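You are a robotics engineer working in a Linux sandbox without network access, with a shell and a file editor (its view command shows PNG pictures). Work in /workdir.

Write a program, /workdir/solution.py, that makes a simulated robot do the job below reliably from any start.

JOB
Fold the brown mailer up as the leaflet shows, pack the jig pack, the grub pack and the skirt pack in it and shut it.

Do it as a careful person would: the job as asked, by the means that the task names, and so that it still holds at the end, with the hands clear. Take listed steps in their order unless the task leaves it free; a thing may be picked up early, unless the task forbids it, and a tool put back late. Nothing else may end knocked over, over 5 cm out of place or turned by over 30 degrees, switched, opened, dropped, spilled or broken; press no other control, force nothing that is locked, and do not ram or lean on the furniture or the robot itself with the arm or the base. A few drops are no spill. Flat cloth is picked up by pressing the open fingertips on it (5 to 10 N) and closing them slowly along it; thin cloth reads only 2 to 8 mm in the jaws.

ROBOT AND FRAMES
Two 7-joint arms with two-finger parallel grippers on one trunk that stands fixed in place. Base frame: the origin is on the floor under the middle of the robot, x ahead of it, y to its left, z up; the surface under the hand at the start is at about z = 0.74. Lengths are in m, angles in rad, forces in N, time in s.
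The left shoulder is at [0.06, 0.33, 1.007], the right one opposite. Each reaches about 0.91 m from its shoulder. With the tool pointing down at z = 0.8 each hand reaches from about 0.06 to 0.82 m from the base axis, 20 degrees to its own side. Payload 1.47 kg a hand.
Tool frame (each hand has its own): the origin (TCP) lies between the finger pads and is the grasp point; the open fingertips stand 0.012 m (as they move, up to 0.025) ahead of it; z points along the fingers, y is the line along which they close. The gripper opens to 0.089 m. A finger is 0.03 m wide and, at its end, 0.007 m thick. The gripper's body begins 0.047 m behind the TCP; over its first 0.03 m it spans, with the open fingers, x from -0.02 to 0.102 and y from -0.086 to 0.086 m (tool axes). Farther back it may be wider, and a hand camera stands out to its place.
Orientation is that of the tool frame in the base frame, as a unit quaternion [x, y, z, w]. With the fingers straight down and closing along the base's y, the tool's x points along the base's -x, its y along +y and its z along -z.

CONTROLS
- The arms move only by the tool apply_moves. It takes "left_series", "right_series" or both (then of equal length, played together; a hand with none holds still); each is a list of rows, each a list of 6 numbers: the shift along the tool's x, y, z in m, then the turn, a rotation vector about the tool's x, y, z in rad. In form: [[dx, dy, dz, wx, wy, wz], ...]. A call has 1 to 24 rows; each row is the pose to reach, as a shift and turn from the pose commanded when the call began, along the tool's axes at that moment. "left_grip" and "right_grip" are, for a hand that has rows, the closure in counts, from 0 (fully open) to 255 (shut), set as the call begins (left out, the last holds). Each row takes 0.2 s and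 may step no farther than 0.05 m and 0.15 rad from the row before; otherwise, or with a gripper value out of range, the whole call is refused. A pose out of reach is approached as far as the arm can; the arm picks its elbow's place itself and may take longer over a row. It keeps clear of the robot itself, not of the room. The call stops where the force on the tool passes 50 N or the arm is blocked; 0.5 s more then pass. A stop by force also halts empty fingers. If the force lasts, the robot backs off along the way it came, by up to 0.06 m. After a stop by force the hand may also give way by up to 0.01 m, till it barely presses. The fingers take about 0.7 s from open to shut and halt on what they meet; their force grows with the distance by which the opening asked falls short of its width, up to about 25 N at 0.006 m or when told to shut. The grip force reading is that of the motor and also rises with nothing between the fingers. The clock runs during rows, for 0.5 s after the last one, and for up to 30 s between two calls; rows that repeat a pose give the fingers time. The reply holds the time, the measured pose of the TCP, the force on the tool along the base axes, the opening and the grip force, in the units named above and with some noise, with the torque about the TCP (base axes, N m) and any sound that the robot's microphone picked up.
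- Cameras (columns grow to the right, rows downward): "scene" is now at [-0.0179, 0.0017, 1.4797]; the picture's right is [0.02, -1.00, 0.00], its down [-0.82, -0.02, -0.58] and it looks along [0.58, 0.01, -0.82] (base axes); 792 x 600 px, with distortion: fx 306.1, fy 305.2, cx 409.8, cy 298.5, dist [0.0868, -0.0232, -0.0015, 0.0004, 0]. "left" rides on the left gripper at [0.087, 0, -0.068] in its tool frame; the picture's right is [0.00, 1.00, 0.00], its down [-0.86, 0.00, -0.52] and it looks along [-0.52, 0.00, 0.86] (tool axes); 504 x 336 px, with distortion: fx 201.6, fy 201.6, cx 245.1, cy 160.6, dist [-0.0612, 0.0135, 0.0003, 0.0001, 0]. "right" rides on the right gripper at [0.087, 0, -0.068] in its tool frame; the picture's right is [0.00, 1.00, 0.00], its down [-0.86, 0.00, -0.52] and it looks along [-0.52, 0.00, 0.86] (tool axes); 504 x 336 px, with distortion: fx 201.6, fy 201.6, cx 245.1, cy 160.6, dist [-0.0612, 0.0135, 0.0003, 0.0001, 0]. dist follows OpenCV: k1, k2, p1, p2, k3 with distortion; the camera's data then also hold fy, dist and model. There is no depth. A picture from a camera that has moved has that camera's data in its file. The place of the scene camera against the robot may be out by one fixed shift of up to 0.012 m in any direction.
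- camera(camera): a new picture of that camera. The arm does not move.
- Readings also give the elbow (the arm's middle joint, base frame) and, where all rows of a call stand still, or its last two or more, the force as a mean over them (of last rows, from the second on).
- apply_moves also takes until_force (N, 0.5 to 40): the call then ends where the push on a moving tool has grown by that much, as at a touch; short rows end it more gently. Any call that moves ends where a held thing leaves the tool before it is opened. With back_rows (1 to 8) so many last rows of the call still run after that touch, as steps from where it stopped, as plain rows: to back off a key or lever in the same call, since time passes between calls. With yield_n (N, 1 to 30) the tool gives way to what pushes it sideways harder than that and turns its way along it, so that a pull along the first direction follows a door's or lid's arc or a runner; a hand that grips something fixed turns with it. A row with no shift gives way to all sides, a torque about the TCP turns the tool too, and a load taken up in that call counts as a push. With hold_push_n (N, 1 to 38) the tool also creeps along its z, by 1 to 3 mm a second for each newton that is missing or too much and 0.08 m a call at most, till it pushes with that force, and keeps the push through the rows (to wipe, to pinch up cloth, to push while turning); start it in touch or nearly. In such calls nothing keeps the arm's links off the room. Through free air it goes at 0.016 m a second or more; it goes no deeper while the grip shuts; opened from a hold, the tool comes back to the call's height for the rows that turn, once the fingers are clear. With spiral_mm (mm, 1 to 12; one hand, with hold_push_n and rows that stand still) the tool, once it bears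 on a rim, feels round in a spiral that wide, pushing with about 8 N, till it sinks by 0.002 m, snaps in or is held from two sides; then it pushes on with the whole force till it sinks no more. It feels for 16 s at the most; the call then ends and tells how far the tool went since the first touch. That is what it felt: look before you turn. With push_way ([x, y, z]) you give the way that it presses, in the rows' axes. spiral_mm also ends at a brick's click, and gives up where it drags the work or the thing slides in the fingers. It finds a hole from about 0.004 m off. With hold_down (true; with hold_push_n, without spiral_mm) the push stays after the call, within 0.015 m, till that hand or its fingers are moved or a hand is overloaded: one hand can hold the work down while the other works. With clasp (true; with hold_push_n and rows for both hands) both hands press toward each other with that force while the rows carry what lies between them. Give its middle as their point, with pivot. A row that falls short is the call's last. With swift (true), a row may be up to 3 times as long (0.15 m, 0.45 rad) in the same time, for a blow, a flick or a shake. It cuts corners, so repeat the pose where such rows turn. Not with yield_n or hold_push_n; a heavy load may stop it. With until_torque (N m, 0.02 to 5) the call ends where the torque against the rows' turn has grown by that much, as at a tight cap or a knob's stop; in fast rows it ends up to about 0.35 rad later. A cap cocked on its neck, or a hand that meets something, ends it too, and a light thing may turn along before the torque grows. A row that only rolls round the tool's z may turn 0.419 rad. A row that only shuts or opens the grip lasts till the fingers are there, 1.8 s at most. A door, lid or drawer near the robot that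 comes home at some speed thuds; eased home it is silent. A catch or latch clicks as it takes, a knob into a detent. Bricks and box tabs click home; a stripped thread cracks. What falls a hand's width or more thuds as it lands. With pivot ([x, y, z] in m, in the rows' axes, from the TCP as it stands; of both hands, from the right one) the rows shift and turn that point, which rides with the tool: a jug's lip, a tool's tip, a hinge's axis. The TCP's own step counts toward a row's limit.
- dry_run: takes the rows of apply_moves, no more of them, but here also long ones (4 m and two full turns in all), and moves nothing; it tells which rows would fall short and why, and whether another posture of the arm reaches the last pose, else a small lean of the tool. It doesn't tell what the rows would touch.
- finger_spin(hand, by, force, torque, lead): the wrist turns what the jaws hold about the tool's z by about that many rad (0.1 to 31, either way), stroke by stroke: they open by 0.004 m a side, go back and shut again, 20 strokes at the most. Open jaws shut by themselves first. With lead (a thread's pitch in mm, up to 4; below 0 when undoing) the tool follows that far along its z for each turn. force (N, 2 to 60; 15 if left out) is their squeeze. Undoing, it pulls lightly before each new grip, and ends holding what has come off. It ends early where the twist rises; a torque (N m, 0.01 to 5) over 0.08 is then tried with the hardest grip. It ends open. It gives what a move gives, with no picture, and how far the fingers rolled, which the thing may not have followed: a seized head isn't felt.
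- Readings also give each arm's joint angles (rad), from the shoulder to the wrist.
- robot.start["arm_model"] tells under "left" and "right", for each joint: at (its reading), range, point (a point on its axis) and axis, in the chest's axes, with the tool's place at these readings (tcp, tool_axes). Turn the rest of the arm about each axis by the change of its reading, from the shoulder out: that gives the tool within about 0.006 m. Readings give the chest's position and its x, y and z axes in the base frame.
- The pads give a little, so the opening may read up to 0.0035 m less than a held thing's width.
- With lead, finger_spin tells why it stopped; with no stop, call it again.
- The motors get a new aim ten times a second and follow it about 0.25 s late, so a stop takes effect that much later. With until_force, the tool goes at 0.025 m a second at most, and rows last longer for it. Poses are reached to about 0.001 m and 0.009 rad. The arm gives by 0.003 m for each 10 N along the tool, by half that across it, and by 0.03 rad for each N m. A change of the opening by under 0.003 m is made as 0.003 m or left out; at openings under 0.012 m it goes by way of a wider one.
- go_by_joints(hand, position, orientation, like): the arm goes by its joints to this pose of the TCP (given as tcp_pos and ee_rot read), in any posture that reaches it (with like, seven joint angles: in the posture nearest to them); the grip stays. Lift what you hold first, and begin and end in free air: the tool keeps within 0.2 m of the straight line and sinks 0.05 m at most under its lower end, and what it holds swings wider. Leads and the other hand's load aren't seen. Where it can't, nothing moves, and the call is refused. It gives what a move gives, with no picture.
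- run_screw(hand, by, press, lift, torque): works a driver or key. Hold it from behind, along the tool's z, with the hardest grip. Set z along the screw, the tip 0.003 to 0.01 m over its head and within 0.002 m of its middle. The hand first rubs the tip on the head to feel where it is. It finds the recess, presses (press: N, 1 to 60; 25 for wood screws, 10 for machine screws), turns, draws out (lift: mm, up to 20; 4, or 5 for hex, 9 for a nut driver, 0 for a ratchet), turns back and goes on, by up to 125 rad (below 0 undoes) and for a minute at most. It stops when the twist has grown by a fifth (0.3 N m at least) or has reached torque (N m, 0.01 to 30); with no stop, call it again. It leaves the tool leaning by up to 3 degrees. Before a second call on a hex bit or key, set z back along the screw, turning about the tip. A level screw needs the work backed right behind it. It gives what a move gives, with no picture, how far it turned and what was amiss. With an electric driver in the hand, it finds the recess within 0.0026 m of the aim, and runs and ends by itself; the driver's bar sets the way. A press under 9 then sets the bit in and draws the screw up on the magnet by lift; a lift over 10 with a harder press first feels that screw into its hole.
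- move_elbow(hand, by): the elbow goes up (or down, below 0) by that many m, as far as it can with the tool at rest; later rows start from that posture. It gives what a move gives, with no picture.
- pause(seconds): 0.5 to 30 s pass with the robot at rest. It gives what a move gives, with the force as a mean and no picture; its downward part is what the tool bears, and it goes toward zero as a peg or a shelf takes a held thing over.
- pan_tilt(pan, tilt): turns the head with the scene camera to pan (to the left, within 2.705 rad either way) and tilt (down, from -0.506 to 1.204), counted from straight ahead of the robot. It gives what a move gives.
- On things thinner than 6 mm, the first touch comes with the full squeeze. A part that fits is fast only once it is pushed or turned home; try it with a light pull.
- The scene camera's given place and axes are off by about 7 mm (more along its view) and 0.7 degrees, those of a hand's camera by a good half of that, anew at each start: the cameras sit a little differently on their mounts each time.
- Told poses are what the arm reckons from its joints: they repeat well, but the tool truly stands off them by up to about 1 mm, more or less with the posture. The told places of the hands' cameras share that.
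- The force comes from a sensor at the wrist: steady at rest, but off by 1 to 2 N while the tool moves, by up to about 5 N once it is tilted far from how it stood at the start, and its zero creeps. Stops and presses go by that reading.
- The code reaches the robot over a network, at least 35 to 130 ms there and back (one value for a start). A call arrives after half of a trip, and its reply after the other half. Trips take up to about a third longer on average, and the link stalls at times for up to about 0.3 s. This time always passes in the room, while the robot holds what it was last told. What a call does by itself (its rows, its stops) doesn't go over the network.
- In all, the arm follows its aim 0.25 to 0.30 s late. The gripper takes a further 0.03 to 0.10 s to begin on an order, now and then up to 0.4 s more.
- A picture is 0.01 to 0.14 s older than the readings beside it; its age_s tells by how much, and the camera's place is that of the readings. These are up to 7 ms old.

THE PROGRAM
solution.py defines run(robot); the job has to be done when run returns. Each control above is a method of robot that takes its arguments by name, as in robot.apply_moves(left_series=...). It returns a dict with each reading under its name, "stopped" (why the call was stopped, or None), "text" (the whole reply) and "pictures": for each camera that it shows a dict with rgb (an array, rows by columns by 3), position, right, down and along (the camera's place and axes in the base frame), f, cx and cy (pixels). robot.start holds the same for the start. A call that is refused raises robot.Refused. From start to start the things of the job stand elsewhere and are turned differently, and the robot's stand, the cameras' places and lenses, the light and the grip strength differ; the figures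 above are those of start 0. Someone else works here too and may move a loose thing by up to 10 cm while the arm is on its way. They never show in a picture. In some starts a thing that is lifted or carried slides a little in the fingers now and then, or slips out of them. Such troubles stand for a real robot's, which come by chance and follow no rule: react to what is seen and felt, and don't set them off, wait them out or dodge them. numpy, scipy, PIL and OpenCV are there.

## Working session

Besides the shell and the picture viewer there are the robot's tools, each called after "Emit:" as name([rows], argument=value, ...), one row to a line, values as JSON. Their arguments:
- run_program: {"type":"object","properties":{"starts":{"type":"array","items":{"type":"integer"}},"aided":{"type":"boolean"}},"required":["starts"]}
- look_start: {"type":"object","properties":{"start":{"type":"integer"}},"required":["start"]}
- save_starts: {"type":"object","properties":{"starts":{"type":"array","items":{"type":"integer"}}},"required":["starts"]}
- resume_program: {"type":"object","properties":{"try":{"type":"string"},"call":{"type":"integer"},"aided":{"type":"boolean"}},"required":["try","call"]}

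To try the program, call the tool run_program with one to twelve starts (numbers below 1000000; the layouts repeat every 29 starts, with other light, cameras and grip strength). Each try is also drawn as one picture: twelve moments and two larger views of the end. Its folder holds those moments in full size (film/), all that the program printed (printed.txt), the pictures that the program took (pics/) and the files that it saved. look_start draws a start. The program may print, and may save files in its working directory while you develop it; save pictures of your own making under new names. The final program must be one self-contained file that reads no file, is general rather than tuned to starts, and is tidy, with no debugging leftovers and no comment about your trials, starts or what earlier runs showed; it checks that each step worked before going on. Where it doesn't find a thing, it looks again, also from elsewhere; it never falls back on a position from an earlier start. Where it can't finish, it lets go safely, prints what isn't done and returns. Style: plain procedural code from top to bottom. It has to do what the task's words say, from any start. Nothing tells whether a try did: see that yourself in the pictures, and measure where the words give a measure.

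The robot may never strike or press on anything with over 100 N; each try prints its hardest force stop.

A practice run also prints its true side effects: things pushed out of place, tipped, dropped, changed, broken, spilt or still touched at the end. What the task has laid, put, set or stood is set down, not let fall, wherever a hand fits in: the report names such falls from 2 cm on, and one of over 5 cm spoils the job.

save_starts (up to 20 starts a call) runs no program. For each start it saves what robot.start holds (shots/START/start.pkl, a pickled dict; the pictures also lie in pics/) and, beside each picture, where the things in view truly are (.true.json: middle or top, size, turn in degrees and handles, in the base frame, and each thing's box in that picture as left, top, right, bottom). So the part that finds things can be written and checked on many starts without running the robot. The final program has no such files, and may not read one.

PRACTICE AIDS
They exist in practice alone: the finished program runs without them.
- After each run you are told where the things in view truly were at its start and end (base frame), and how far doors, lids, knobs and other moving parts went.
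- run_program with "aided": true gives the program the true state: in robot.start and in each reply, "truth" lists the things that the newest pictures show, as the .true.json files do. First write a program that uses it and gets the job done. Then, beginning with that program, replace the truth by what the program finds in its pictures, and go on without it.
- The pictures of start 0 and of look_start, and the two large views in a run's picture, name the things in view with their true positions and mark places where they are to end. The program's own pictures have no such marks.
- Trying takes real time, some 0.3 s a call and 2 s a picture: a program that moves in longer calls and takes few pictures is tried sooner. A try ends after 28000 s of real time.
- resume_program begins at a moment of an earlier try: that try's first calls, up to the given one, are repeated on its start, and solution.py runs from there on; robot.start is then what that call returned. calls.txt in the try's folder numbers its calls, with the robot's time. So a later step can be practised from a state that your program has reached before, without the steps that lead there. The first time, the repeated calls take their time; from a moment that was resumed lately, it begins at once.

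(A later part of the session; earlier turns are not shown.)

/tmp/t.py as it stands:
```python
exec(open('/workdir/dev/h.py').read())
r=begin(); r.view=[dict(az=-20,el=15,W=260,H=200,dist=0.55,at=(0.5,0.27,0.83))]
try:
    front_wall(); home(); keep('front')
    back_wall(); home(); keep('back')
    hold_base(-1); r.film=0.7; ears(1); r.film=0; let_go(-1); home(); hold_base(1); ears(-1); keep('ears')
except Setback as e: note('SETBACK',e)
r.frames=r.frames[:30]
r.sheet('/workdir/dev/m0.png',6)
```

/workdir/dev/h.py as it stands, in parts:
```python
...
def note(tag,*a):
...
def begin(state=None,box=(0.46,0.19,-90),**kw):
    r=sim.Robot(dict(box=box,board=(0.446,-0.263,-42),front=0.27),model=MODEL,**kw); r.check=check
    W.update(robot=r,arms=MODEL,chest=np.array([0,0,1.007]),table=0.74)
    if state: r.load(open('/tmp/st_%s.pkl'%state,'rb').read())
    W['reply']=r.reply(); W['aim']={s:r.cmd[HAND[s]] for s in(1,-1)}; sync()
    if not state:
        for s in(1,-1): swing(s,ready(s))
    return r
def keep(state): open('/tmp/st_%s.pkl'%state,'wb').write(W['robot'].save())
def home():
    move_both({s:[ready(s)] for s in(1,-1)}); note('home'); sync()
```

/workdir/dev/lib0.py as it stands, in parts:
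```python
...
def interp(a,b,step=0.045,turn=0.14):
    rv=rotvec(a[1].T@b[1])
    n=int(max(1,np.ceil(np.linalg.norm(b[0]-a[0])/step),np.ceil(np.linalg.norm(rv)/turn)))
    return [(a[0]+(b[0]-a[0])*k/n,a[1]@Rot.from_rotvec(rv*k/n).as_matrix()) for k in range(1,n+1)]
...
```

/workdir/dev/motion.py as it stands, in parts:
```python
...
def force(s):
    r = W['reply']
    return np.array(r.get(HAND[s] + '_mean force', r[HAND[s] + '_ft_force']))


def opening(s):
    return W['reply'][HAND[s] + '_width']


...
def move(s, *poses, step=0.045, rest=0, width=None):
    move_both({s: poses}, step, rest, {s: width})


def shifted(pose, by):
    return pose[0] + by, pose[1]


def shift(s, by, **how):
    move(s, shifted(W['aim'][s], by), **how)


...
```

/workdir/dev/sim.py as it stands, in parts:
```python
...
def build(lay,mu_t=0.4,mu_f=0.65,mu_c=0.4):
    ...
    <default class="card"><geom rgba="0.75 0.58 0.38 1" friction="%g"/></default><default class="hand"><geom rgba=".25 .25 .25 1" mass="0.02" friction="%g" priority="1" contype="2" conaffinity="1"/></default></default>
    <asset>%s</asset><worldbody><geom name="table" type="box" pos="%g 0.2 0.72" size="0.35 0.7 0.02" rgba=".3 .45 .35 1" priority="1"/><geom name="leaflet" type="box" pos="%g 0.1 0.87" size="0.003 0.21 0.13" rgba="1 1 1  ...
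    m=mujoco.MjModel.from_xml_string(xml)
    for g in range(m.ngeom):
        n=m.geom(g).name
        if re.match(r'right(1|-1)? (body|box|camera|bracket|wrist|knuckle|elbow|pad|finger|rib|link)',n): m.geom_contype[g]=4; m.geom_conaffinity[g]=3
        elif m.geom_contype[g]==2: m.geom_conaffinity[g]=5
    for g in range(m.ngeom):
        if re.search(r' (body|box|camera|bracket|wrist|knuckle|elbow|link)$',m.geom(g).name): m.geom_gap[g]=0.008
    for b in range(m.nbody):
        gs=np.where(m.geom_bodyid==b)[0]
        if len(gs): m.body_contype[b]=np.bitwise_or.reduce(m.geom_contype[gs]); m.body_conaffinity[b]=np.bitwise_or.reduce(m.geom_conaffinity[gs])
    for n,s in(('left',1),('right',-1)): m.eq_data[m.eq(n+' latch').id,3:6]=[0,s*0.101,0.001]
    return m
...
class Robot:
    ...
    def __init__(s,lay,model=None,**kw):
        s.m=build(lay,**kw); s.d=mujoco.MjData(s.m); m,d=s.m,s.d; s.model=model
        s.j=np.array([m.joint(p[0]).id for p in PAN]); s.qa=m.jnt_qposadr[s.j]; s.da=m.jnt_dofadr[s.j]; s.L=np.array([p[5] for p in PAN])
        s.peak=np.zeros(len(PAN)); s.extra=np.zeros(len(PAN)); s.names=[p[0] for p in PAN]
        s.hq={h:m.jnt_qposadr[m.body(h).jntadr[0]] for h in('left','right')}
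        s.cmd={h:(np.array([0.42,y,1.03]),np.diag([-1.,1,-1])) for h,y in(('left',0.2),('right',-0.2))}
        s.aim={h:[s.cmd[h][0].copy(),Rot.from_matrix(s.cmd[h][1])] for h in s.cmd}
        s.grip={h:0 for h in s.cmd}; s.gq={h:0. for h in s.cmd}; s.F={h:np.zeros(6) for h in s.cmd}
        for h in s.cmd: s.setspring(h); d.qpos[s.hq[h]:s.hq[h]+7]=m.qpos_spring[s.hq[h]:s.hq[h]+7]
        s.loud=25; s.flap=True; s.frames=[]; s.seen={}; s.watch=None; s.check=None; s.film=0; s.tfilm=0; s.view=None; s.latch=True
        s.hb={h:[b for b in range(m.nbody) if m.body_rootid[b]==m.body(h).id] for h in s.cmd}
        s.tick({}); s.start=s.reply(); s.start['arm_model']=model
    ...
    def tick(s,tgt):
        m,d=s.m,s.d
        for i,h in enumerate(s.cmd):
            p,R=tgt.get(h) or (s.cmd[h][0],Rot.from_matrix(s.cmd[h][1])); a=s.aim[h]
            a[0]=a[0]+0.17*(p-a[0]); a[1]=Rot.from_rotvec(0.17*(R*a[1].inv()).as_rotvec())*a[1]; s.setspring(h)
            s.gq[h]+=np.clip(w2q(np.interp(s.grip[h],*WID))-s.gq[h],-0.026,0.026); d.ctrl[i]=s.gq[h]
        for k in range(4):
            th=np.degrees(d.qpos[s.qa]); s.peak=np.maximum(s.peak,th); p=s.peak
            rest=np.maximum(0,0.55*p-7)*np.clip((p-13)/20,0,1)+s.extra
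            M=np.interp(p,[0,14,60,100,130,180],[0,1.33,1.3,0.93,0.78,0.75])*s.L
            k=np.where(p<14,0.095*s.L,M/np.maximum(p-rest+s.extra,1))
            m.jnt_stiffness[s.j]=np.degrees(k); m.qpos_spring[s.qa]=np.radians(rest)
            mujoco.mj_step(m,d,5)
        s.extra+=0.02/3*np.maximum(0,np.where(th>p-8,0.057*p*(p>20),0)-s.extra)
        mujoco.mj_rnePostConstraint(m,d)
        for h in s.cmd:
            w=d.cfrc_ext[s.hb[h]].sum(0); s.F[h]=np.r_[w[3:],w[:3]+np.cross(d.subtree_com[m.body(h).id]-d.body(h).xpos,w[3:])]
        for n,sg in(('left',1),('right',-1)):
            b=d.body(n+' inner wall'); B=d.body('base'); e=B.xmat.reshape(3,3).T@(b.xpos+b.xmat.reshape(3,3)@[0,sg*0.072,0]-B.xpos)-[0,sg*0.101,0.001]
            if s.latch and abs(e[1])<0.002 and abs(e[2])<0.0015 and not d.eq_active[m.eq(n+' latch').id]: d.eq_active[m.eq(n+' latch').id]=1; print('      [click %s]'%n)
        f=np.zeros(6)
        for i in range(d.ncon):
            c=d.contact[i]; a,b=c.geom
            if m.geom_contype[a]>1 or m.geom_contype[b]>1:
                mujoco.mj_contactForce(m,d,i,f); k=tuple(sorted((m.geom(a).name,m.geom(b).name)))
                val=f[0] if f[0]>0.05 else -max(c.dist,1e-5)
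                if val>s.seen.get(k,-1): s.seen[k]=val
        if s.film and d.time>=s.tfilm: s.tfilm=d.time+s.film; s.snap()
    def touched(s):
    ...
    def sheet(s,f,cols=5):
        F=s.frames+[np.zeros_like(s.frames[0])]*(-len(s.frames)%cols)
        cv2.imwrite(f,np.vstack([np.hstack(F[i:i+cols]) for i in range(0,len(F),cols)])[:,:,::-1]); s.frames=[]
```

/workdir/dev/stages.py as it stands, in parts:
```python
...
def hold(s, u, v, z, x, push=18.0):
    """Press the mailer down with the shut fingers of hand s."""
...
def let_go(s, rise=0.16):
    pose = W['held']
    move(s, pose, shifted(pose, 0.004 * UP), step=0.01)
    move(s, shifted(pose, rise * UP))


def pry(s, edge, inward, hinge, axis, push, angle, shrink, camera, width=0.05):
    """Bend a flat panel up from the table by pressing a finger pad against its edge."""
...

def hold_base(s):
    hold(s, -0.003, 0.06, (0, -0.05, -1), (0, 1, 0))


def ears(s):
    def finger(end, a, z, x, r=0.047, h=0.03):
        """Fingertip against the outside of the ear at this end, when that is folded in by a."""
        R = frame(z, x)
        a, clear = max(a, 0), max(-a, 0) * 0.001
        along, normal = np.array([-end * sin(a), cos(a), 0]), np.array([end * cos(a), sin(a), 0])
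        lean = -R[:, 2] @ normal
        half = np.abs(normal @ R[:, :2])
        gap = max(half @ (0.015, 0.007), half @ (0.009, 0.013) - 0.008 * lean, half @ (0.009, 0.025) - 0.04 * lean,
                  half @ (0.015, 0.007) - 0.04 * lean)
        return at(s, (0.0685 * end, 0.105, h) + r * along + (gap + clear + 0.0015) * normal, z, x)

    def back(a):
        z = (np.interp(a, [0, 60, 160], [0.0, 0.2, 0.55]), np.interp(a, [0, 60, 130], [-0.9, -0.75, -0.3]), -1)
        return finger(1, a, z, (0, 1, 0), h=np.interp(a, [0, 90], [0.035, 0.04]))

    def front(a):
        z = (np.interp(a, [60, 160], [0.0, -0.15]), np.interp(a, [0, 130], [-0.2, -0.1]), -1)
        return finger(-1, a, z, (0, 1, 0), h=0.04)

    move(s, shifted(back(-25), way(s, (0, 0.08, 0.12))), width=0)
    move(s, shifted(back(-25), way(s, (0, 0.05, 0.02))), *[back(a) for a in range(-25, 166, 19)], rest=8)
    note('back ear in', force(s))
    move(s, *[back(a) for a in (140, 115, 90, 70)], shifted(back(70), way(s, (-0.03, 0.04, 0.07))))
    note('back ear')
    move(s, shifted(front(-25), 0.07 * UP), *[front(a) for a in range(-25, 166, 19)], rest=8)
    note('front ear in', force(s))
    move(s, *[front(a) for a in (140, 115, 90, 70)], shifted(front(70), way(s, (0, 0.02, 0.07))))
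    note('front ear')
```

View /workdir/dev/m0.png

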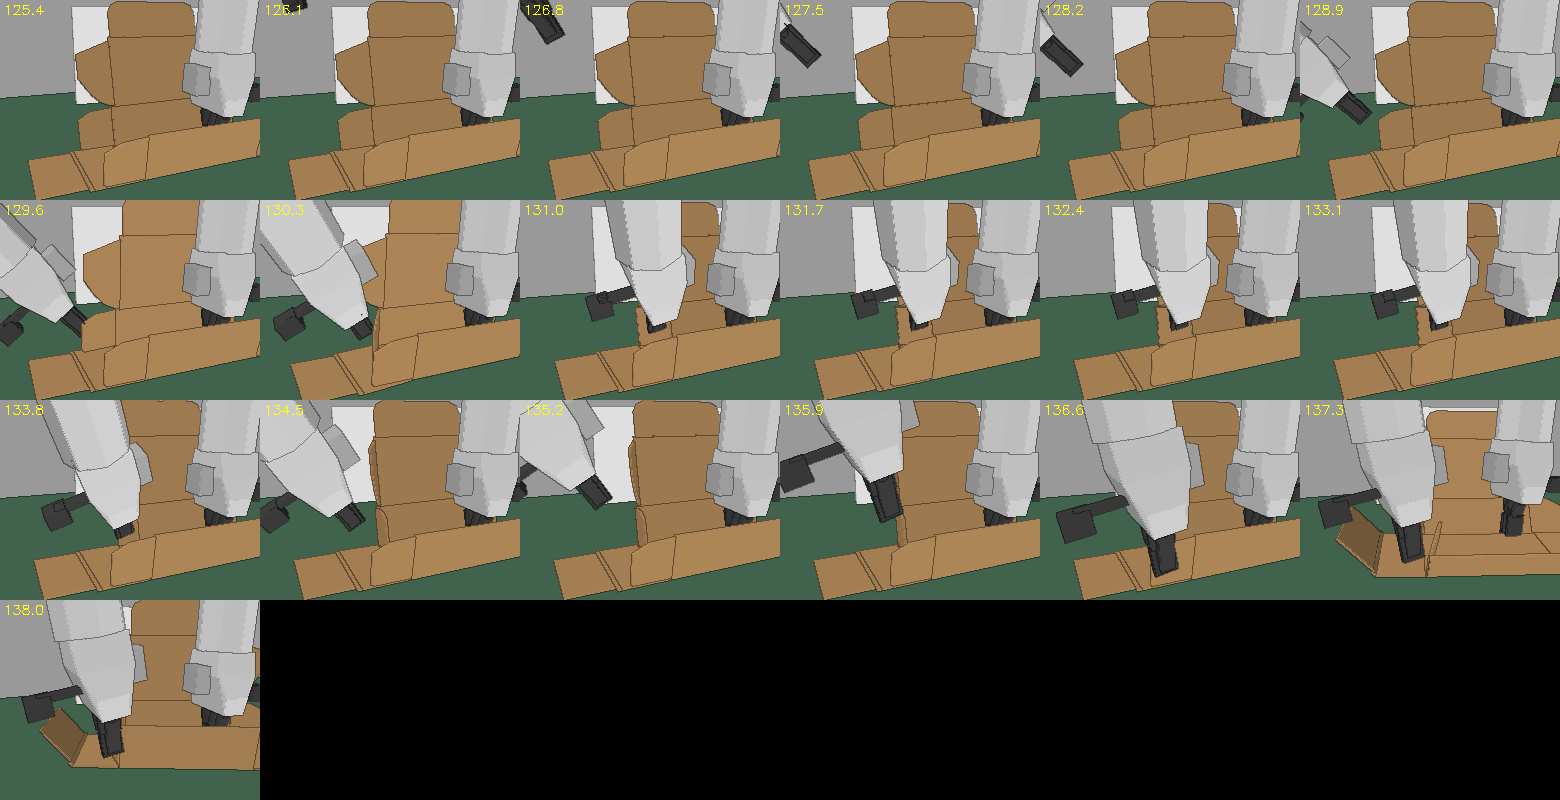

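```bash
cd /workdir; python - <<'E'
s=open('dev/sim.py').read()
s=s.replace("m.geom_gap[g]=0.008","pass")
s=s.replace("        if s.film and d.time>=s.tfilm","""        s.n+=1
        if s.n%4==0:
            if s.pairs is None:
                N=[m.geom(g).name for g in range(m.ngeom)]; A=[g for g,n in enumerate(N) if re.search(r' (body|box|camera|bracket|wrist|knuckle|elbow|link)$',n)]
                s.pairs=np.array([(a,b) for a in A for b in range(m.ngeom) if m.geom_contype[b]==1 or (m.geom_contype[a]==2 and m.geom_contype[b]==4)])
            a,b=s.pairs.T; k=np.linalg.norm(d.geom_xpos[a]-d.geom_xpos[b],axis=1)<m.geom_rbound[a]+m.geom_rbound[b]+0.008
            for a,b in s.pairs[k]:
                x=mujoco.mj_geomDistance(m,d,a,b,0.008,None)
                if 0<x<0.008:
                    k=tuple(sorted((m.geom(a).name,m.geom(b).name)))
                    if -x>s.seen.get(k,-1): s.seen[k]=-x
        if s.film and d.time>=s.tfilm""").replace("s.loud=25;","s.loud=25; s.n=0; s.pairs=None;")
s=s.replace("val=f[0] if f[0]>0.05 else -max(c.dist,1e-5)","val=f[0] if f[0]>0.05 else -1")
s=s.replace("k=tuple(sorted((m.geom(a).name,m.geom(b).name)))","k=tuple(sorted((s.gn[a],s.gn[b])))")
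s=s.replace("s.loud=25;","s.gn=[re.sub(r'(left|right)-?1 (pad|finger)',r'\\1 tip',re.sub(r'(left|right)-?1 (rib|link|knuckle|elbow)',r'\\1 \\2',m.geom(g).name)) for g in range(m.ngeom)]; s.loud=25;")
s=s.replace("r'\\d (pad|finger)'","r' tip'")
open('dev/sim.py','w').write(s)
E
time python /tmp/t.py | cut -c1-420 | tail -22
```

```text
 73.6 pried [4.5 2.1 3.5] BW=46 lid=13 LLW=3 (0.459, 0.189, 0.8, 0.0) || L lid wing|L tip 7N
 74.8 released BW=15 lid=-1 LLW=-0 || L lid wing|L tip 6N
 81.0 back up [ 1.   0.1 -0.4] BW=89 lid=8 (0.459, 0.189, 0.7, 0.0) || L link|tuck flap 2N, L body|L lid wing ~7mm, L rib|tuck flap 3N
 83.2 back released BW=38 lid=-1 || L rib|tuck flap 1N, L link|tuck flap 1N
 94.6 back 105 BW=100 lid=6 ROW=1 (0.458, 0.189, 0.8, 2.4) || L link|tuck flap 1N, L rib|tuck flap 1N, L lid wing|L tip 1N, L tip|lid 1N
 98.0 overbend 132.5 [ 1.6 -0.   4.1] BW=135 lid=1 LBE=-2 RBE=-2 ROW=-0 (0.458, 0.189, 0.8, 0.0) || L tip|lid 4N, L tip|tuck flap 1N, back wall|L tip 4N
 99.4 overbend 135.0 [ 1.4 -0.   6.6] BW=138 LBE=-4 RBE=-4 || back wall|L tip 6N
100.8 overbend 137.3 [ 1.7 -0.   9.7] BW=140 LBE=-5 RBE=-5 || back wall|L tip 9N
102.2 overbend 139.3 [ 2.  -0.  13.7] BW=142 LBE=-7 RBE=-7 || back wall|L tip 12N
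103.6 overbend 141.5 [ 2.1 -0.  18.2] BW=144 LBE=-9 RBE=-9 || back wall|L tip 16N
107.6 held (0.458, 0.189, 0.9, 0.0) || back wall|L tip 16N
111.8 back wall BW=76 lid=-0 LBE=-0 RBE=-0 (0.452, 0.189, 2.2, 0.0) || back wall|L tip 16N, L body|lid ~4mm, L body|L lid wing 1N, back wall|L rib 0N
118.0 home (0.452, 0.189, 2.4, 0.0) || 
133.2 back ear in [-0.5  2.9  0.3] BW=73 LBE=150 LLW=120 (0.451, 0.18, 2.5, 0.0) || L back ear|L rib 6N, R wrist|tuck flap 0N, lid|R wrist ~3mm, lid|R body ~6mm, L box|L lid wing ~3mm, L back ear|L tip 7N, L body|L lid wing 26N IK:left j6~0
135.2 back ear BW=76 LBE=82 LLW=63 (0.451, 0.181, 2.5, 0.0) || L body|L lid wing 2N, L back ear|L tip 1N
140.6 front ear in [-0.7  0.7  0.4] FW=110 LBE=81 (0.469, 0.178, -9.4, 0.0) || L front ear|L rib 12N, front wall|R body 5N, front wall|R knuckle 8N, front wall|R elbow ~0mm, front wall|L rib 10N
142.4 front ear (0.47, 0.179, -10.4, 0.0) || front wall|L rib 9N, front wall|R body ~2mm, front wall|R knuckle 7N, front wall|R elbow 2N, L front ear|L rib 1N
147.4 home FW=81 (0.47, 0.181, -10.5, 0.0) || front wall|R elbow 4N, front wall|R body ~2mm, front wall|R knuckle ~3mm
162.6 back ear in [-0.5 -0.3  0.6] BW=70 RBE=152 (0.468, 0.182, -10.9, 0.0) || R back ear|R rib 2N, L body|L lid wing ~3mm, L wrist|tuck flap ~8mm, L lid wing|L wrist ~5mm, R box|R lid wing ~8mm, R back ear|R tip 6N, R body|R lid wing ~2mm IK:right j6~0 IK:right j7 IK:right reach
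164.6 back ear BW=76 RBE=85 (0.468, 0.182, -10.8, 0.0) || R back ear|R tip 1N IK:right j6~0 IK:right j7 IK:right reach
170.0 front ear in [-2.9 -1.7  1.6] FW=98 RFE=8 RBE=83 (0.498, 0.203, 5.2, 0.0) || R front ear|R rib 26N, front wall|L body 18N, front wall|L elbow 16N, R front ear|R tip 11N, front wall|L knuckle ~5mm, front wall|R link ~7mm, front wall|R rib 28N
171.8 front ear FW=96 RFE=10 (0.5, 0.202, 6.6, 0.1) || front wall|L body 19N, front wall|L elbow 10N, front wall|R rib 12N, front wall|L knuckle ~7mm
real	0m22.156s
user	0m22.299s
sys	0m0.046s
```

```bash
cd /workdir; python - <<'E'
s=open('dev/stages.py').read()
i=s.index('def hold_base')
s=s[:i]+'''def hold_base(s):
    hold(s, -0.005, 0.06, (0.03, -0.05, -1), (0, 1, 0))


def ears(s, peak=162):
    z, x = (0, -0.8, -0.6), (1, 0, 0)

    def finger(end, a, clear=0.0):
        """Fingertip against the outside of the ear at this end, when that is folded in by a."""
        along, normal = np.array([-end * sin(a), cos(a), 0]), np.array([end * cos(a), sin(a), 0])
        corner = (0.069 * end, 0.105, 0.024) + 0.046 * along + (0.0015 + 0.005 * sin(a) + clear) * normal
        return at(s, corner + (0.015 * end * np.clip(cos(a) * 3, -1, 1), 0, 0), z, x)

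    out = way(s, (0, 0.06, 0.02))
    move(s, shifted(finger(1, 0, 0.02), out + way(s, (0, 0.03, 0.1))), width=0)
    for end in (1, -1):
        start = finger(end, 0, 0.02)
        move(s, shifted(start, out), start, *[finger(end, a) for a in np.linspace(0, peak, 12)], rest=8)
        note('ear in', force(s))
        move(s, *[finger(end, a) for a in (145, 125, 105, 85, 65)], shifted(finger(end, 65), out + way(s, (0, 0.02, 0))))
        note('ear')


def side(s):
    hinge = np.array([0, 0.108, 0.0015])
    pry(s, (-0.005, 0.26, 0), (0, -1, 0), hinge, (1, 0, 0), 3.5, 50, 0.008, (1, 0, 0), 0.04)

    def pad(v, h, lean, tilt, width=0.03, finger=1):
        """Tip of the outer (1) or inner (-1) finger at v, h; leaning outward and tilted to the front."""
        x = np.array([cos(tilt), 0, sin(tilt)])
        z = np.array([sin(tilt) * cos(lean), -sin(lean), -cos(tilt) * cos(lean)])
        return at(s, (-0.003, v, h), z, x, width, (0, finger, 0))

    def raising(a):
        lean, tilt = np.interp(a, [20, 90], [35, 8]), np.interp(a, [20, 70], [0, 28])
        v, h = 0.108 + 0.15 * cos(a) + 0.0015 * sin(a), 0.15 * sin(a)
        return pad(v - 0.016 * sin(lean), max(h - 0.016 * cos(lean), 0.007), lean, tilt)

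    def rolling(a):
        return pad(0.1045 - 0.056 * sin(a) + 0.003 * cos(a), 0.077 + 0.056 * cos(a) + 0.007 * sin(a), np.interp(a, [0, 60], [8, 15]), 28)

    first = shifted(raising(8), way(s, (0, 0.012, 0)))
    move(s, shifted(first, 0.06 * UP), width=0.03)
    move(s, first, *[raising(a) for a in np.linspace(8, 90, 12)], rest=2)
    note('wall up', force(s))
    for a in (15, 30, 45, 60, 75, 90):
        move(s, rolling(a), step=0.008, rest=2)
        note('roll', a, force(s))
    move(s, pad(0.06, 0.0835, 0, 28, finger=-1), step=0.012)
    note('slid', force(s))
    move(s, *[pad(0.06, 0.0835, 0, 28, w, -1) for w in (0.047, 0.064)], width=0.064, step=0.006)
    note('opened', force(s))
    for a, w in ((20, 0.064), (40, 0.056), (55, 0.044), (70, 0.03), (82, 0.02), (90, 0.006)):
        r = np.interp(a, [0, 50], [0.041, 0.034])
        move(s, pad(0.101 - r * cos(a) - 0.0015 * sin(a) + max(0, 0.01 - w) / 2, 0.0745 - r * sin(a) + 0.0085 * cos(a), 0, 28, w, -1), width=w, step=0.006, rest=2)
        note('down', a, force(s), opening(s))
    move(s, W['aim'][s], width=0.03, rest=2)
    shift(s, 0.1 * UP + way(s, (-0.04, 0, 0)))
    note('side')
'''
open('dev/stages.py','w').write(s)
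E
cat > /tmp/t.py <<'E'
exec(open('/workdir/dev/h.py').read())
r=begin('back'); r.view=[dict(az=0,el=12,W=260,H=200,dist=0.45,at=(0.46,0.06,0.81))]
try:
    hold_base(-1); ears(1); let_go(-1); home(); hold_base(1); ears(-1); keep('ears')
    r.flap=False; r.film=1.2; r.tfilm=r.d.time+13; side(-1); keep('side')
except Setback as e: note('SETBACK',e)
r.frames=r.frames[:30]
r.sheet('/workdir/dev/m0.png',6)
E
time python /tmp/t.py | cut -c1-420
```

```text
133.8 ear in [-0.7  0.6  0.8] FW=81 BW=72 LBE=158 (0.45, 0.188, 3.3, 0.0) || L back ear|L tip 6N, L body|L lid wing ~6mm, L bracket|L lid wing ~2mm
135.8 ear BW=76 LBE=88 || L back ear|L tip 1N, L bracket|L lid wing ~2mm, L camera|L lid wing ~3mm
142.2 ear in [0.6 0.7 0.6] FW=79 LFE=153 LBE=87 (0.45, 0.188, 3.2, 0.0) || L front ear|L tip 3N, front wall|R body ~4mm, L camera|L lid wing ~6mm
144.2 ear FW=81 LFE=85 || L front ear|L tip 1N, L camera|L lid wing ~6mm
149.0 home LFE=84 (0.451, 0.189, 3.3, 0.0) || 
165.0 ear in [-0.6 -0.6  0.8] BW=73 RBE=156 (0.45, 0.189, 3.3, 0.0) || R back ear|R tip 3N, R bracket|R lid wing ~3mm
167.0 ear BW=76 RBE=87 || R back ear|R tip 1N, R bracket|R lid wing ~3mm, R camera|R lid wing ~3mm
173.4 ear in [ 0.7 -0.6  0.6] FW=78 RFE=156 RBE=86 || R front ear|R tip 3N, front wall|L body ~6mm, R camera|R lid wing ~8mm
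175.4 ear FW=81 RFE=87 || R front ear|R tip 1N, R camera|R lid wing ~8mm
188.4 pried [0. 0. 0.] RFE=85 RIW=4 || R inner wall|R tip 4N
189.6 released  || 
194.8 wall up [0. 0. 0.] (0.45, 0.189, 3.4, 0.0) ||  IK:right j6~0
196.2 roll 15 [0. 0. 0.]  || 
197.6 roll 30 [0. 0. 0.]  || 
199.0 roll 45 [0. 0. 0.]  || 
200.4 roll 60 [0. 0. 0.]  || 
201.8 roll 75 [0. 0. 0.]  || 
203.2 roll 90 [0. 0. 0.]  || 
204.4 slid [0. 0. 0.]  || 
205.8 opened [0. 0. 0.]  || 
207.4 down 20 [0. 0. 0.] 0.064  || 
208.8 down 40 [0. 0. 0.] 0.0561  || 
210.0 down 55 [0. 0. 0.] 0.044  || 
211.2 down 70 [0. 0. 0.] 0.0301  || 
212.4 down 82 [0. 0. 0.] 0.02  || 
213.6 down 90 [ 0.02 -0.03  0.01] 0.006 RFE=88 || R front ear|R tip 0N, R front ear|R link ~6mm
216.0 side RFE=86 || R front ear|R link ~7mm
real	0m9.353s
user	0m9.394s
sys	0m0.088s
```

```bash
cd /workdir; ls; ls dev; wc -l dev/*.py; cat dev/motion.py
```

```text
dev
pics
runs
shots
solution.py
start0
a.png
exp.py
h.py
kin.py
lib0.py
m0.png
m1.png
motion.py
sim.py
stages.py
vis.py
   21 dev/exp.py
   46 dev/h.py
   17 dev/kin.py
  118 dev/lib0.py
  172 dev/motion.py
  239 dev/sim.py
  213 dev/stages.py
   16 dev/vis.py
  842 total
import numpy as np
import cv2
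from scipy.spatial.transform import Rotation as Rot

UP = np.array([0.0, 0.0, 1.0])
HAND = {1: 'left', -1: 'right'}
WIDTHS = [0, .0024, .0056, .0095, .0156, .0257, .0367, .0467, .0576, .0677, .0789, .0888]
COUNTS = [255, 250, 240, 230, 210, 180, 150, 120, 90, 60, 30, 0]

W = {}


class Setback(Exception):
    """A step did not go as planned."""


def unit(v):
    v = np.asarray(v, float)
    return v / np.linalg.norm(v)


def sin(deg):
    return np.sin(np.radians(deg))


def cos(deg):
    return np.cos(np.radians(deg))


def turn(axis, deg):
    return Rot.from_rotvec(unit(axis) * np.radians(deg)).as_matrix()


def rotvec(R):
    return Rot.from_matrix(R).as_rotvec()


def frame(z, x):
    z = unit(z)
    x = unit(np.asarray(x, float) - z * np.dot(x, z))
    return np.column_stack([x, np.cross(z, x), z])


def tip_length(width):
    """How far the fingertips stand ahead of the TCP at this opening."""
    return np.sqrt(0.055 ** 2 - (width / 2 - 0.009) ** 2) - 0.0299


def measured(s):
    r = W['reply']
    return np.array(r[HAND[s] + '_tcp_pos']), Rot.from_quat(r[HAND[s] + '_ee_rot']).as_matrix()


def force(s):
    r = W['reply']
    return np.array(r.get(HAND[s] + '_mean force', r[HAND[s] + '_ft_force']))


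def opening(s):
    return W['reply'][HAND[s] + '_width']


def arm_pose(s, q):
    arm = W['arms'][HAND[s]]
    R, t, points, axes = np.eye(3), np.zeros(3), [], []
    for axis, point, angle in zip(arm['axis'], np.array(arm['point']), q - arm['at']):
        points.append(R @ point + t + W['chest'])
        axes.append(R @ unit(axis))
        step = turn(axis, np.degrees(angle))
        t, R = t + R @ (point - step @ point), R @ step
    return R @ arm['tcp'] + t + W['chest'], R @ np.array(arm['tool_axes']).T, np.array(points), np.array(axes)


def posture(s, pose, q=None):
    """Joint angles for a pose, with the elbow straight above the line from shoulder to wrist."""
    p, R = pose
    if q is None:
        wrist = p - 0.247 * R[:, 2] - W['chest'] - W['arms'][HAND[s]]['point'][0]
        q = np.array([-s * np.arctan2(wrist[1], wrist[0]), 0.4, 0, 1.7, 0, 1.0, 0])
        left_over = arm_pose(s, q)[1].T @ R
        q[6] = -s * np.arctan2(left_over[1, 0], left_over[0, 0])
    free = [0, 1, 3, 4, 5, 6]
    for _ in range(100):
        at, axes_at, points, axes = arm_pose(s, q)
        error = np.r_[p - at, 0.3 * rotvec(R @ axes_at.T)]
        if np.linalg.norm(error) < 3e-4:
            break
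        J = np.vstack([np.cross(axes, at - points).T, 0.3 * axes.T])[:, free]
        dq = J.T @ np.linalg.solve(J @ J.T + 1e-4 * np.eye(6), error)
        q[free] += dq * min(1, 0.3 / np.abs(dq).max())
    return q, np.linalg.norm(error)


def take(reply, hands):
    W['reply'] = reply
    if reply['stopped'] or any('out of reach' in key for key in reply):
        for s in (1, -1):
            W['aim'][s] = measured(s)
        raise Setback(reply['stopped'] or 'a pose was out of reach')


def rows_through(s, poses, step):
    rows, (p0, R0) = [], W['aim'][s]
    for p, R in poses:
        rv = rotvec(R0.T @ R)
        n = int(max(1, np.ceil(np.linalg.norm(p - p0) / step), np.ceil(np.linalg.norm(rv) / 0.14)))
        rows += [(p0 + (p - p0) * k / n, R0 @ Rot.from_rotvec(rv * k / n).as_matrix()) for k in range(1, n + 1)]
        p0, R0 = p, R
    return rows


def move_both(paths, step=0.045, rest=0, widths={}):
    rows = {s: rows_through(s, poses, step) for s, poses in paths.items()}
    n = max(map(len, rows.values())) + rest
    rows = {s: r + r[-1:] * (n - len(r)) for s, r in rows.items()}
    for i in range(0, n, 24):
        call = {}
        for s in rows:
            p0, R0 = W['aim'][s]
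            call[HAND[s] + '_series'] = [np.r_[R0.T @ (p - p0), rotvec(R0.T @ R)].tolist() for p, R in rows[s][i:i + 24]]
            W['aim'][s] = rows[s][i:i + 24][-1]
            if widths.get(s) is not None:
                call[HAND[s] + '_grip'] = int(round(np.interp(widths[s], WIDTHS, COUNTS)))
        take(W['robot'].apply_moves(**call), rows)


def move(s, *poses, step=0.045, rest=0, width=None):
    move_both({s: poses}, step, rest, {s: width})


def shifted(pose, by):
    return pose[0] + by, pose[1]


def shift(s, by, **how):
    move(s, shifted(W['aim'][s], by), **how)


def swing(s, pose):
    q = posture(s, pose)[0]
    q[[4, 6]] = (q[[4, 6]] + np.pi) % (2 * np.pi) - np.pi
    W['aim'][s] = pose
    take(W['robot'].go_by_joints(hand=HAND[s], position=pose[0].tolist(),
                                 orientation=Rot.from_matrix(pose[1]).as_quat().tolist(), like=q.tolist()), [s])


def wait(seconds):
    take(W['robot'].pause(seconds=seconds), [])


def way(s, v):
    """A direction given in the mailer's axes, mirrored for the side s, in the base frame."""
    return turn(UP, W['box'][2]) @ (np.array([1, s, 1]) * v)


def spot(s, p):
    return np.array([W['box'][0], W['box'][1], W['table']]) + way(s, p)


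def at(s, p, z, x, width=0.0, pad=None, corner=0.0):
    """Tool pose that has its fingertip at p, all in the mailer's frame mirrored for the side s."""
    R = frame(way(s, z), way(s, x))
    tcp = spot(s, p) - tip_length(width) * R[:, 2] - corner * R[:, 0]
    if pad is not None:
        tcp -= width / 2 * R[:, 1] * np.sign(R[:, 1] @ way(s, pad))
    return tcp, R


def tip_in_box(s, width=0.0, corner=0.0):
    p, R = measured(s)
    tip = p + tip_length(width) * R[:, 2] + corner * R[:, 0]
    return np.array([1, s, 1]) * (turn(UP, -W['box'][2]) @ (tip - spot(s, np.zeros(3))))
```

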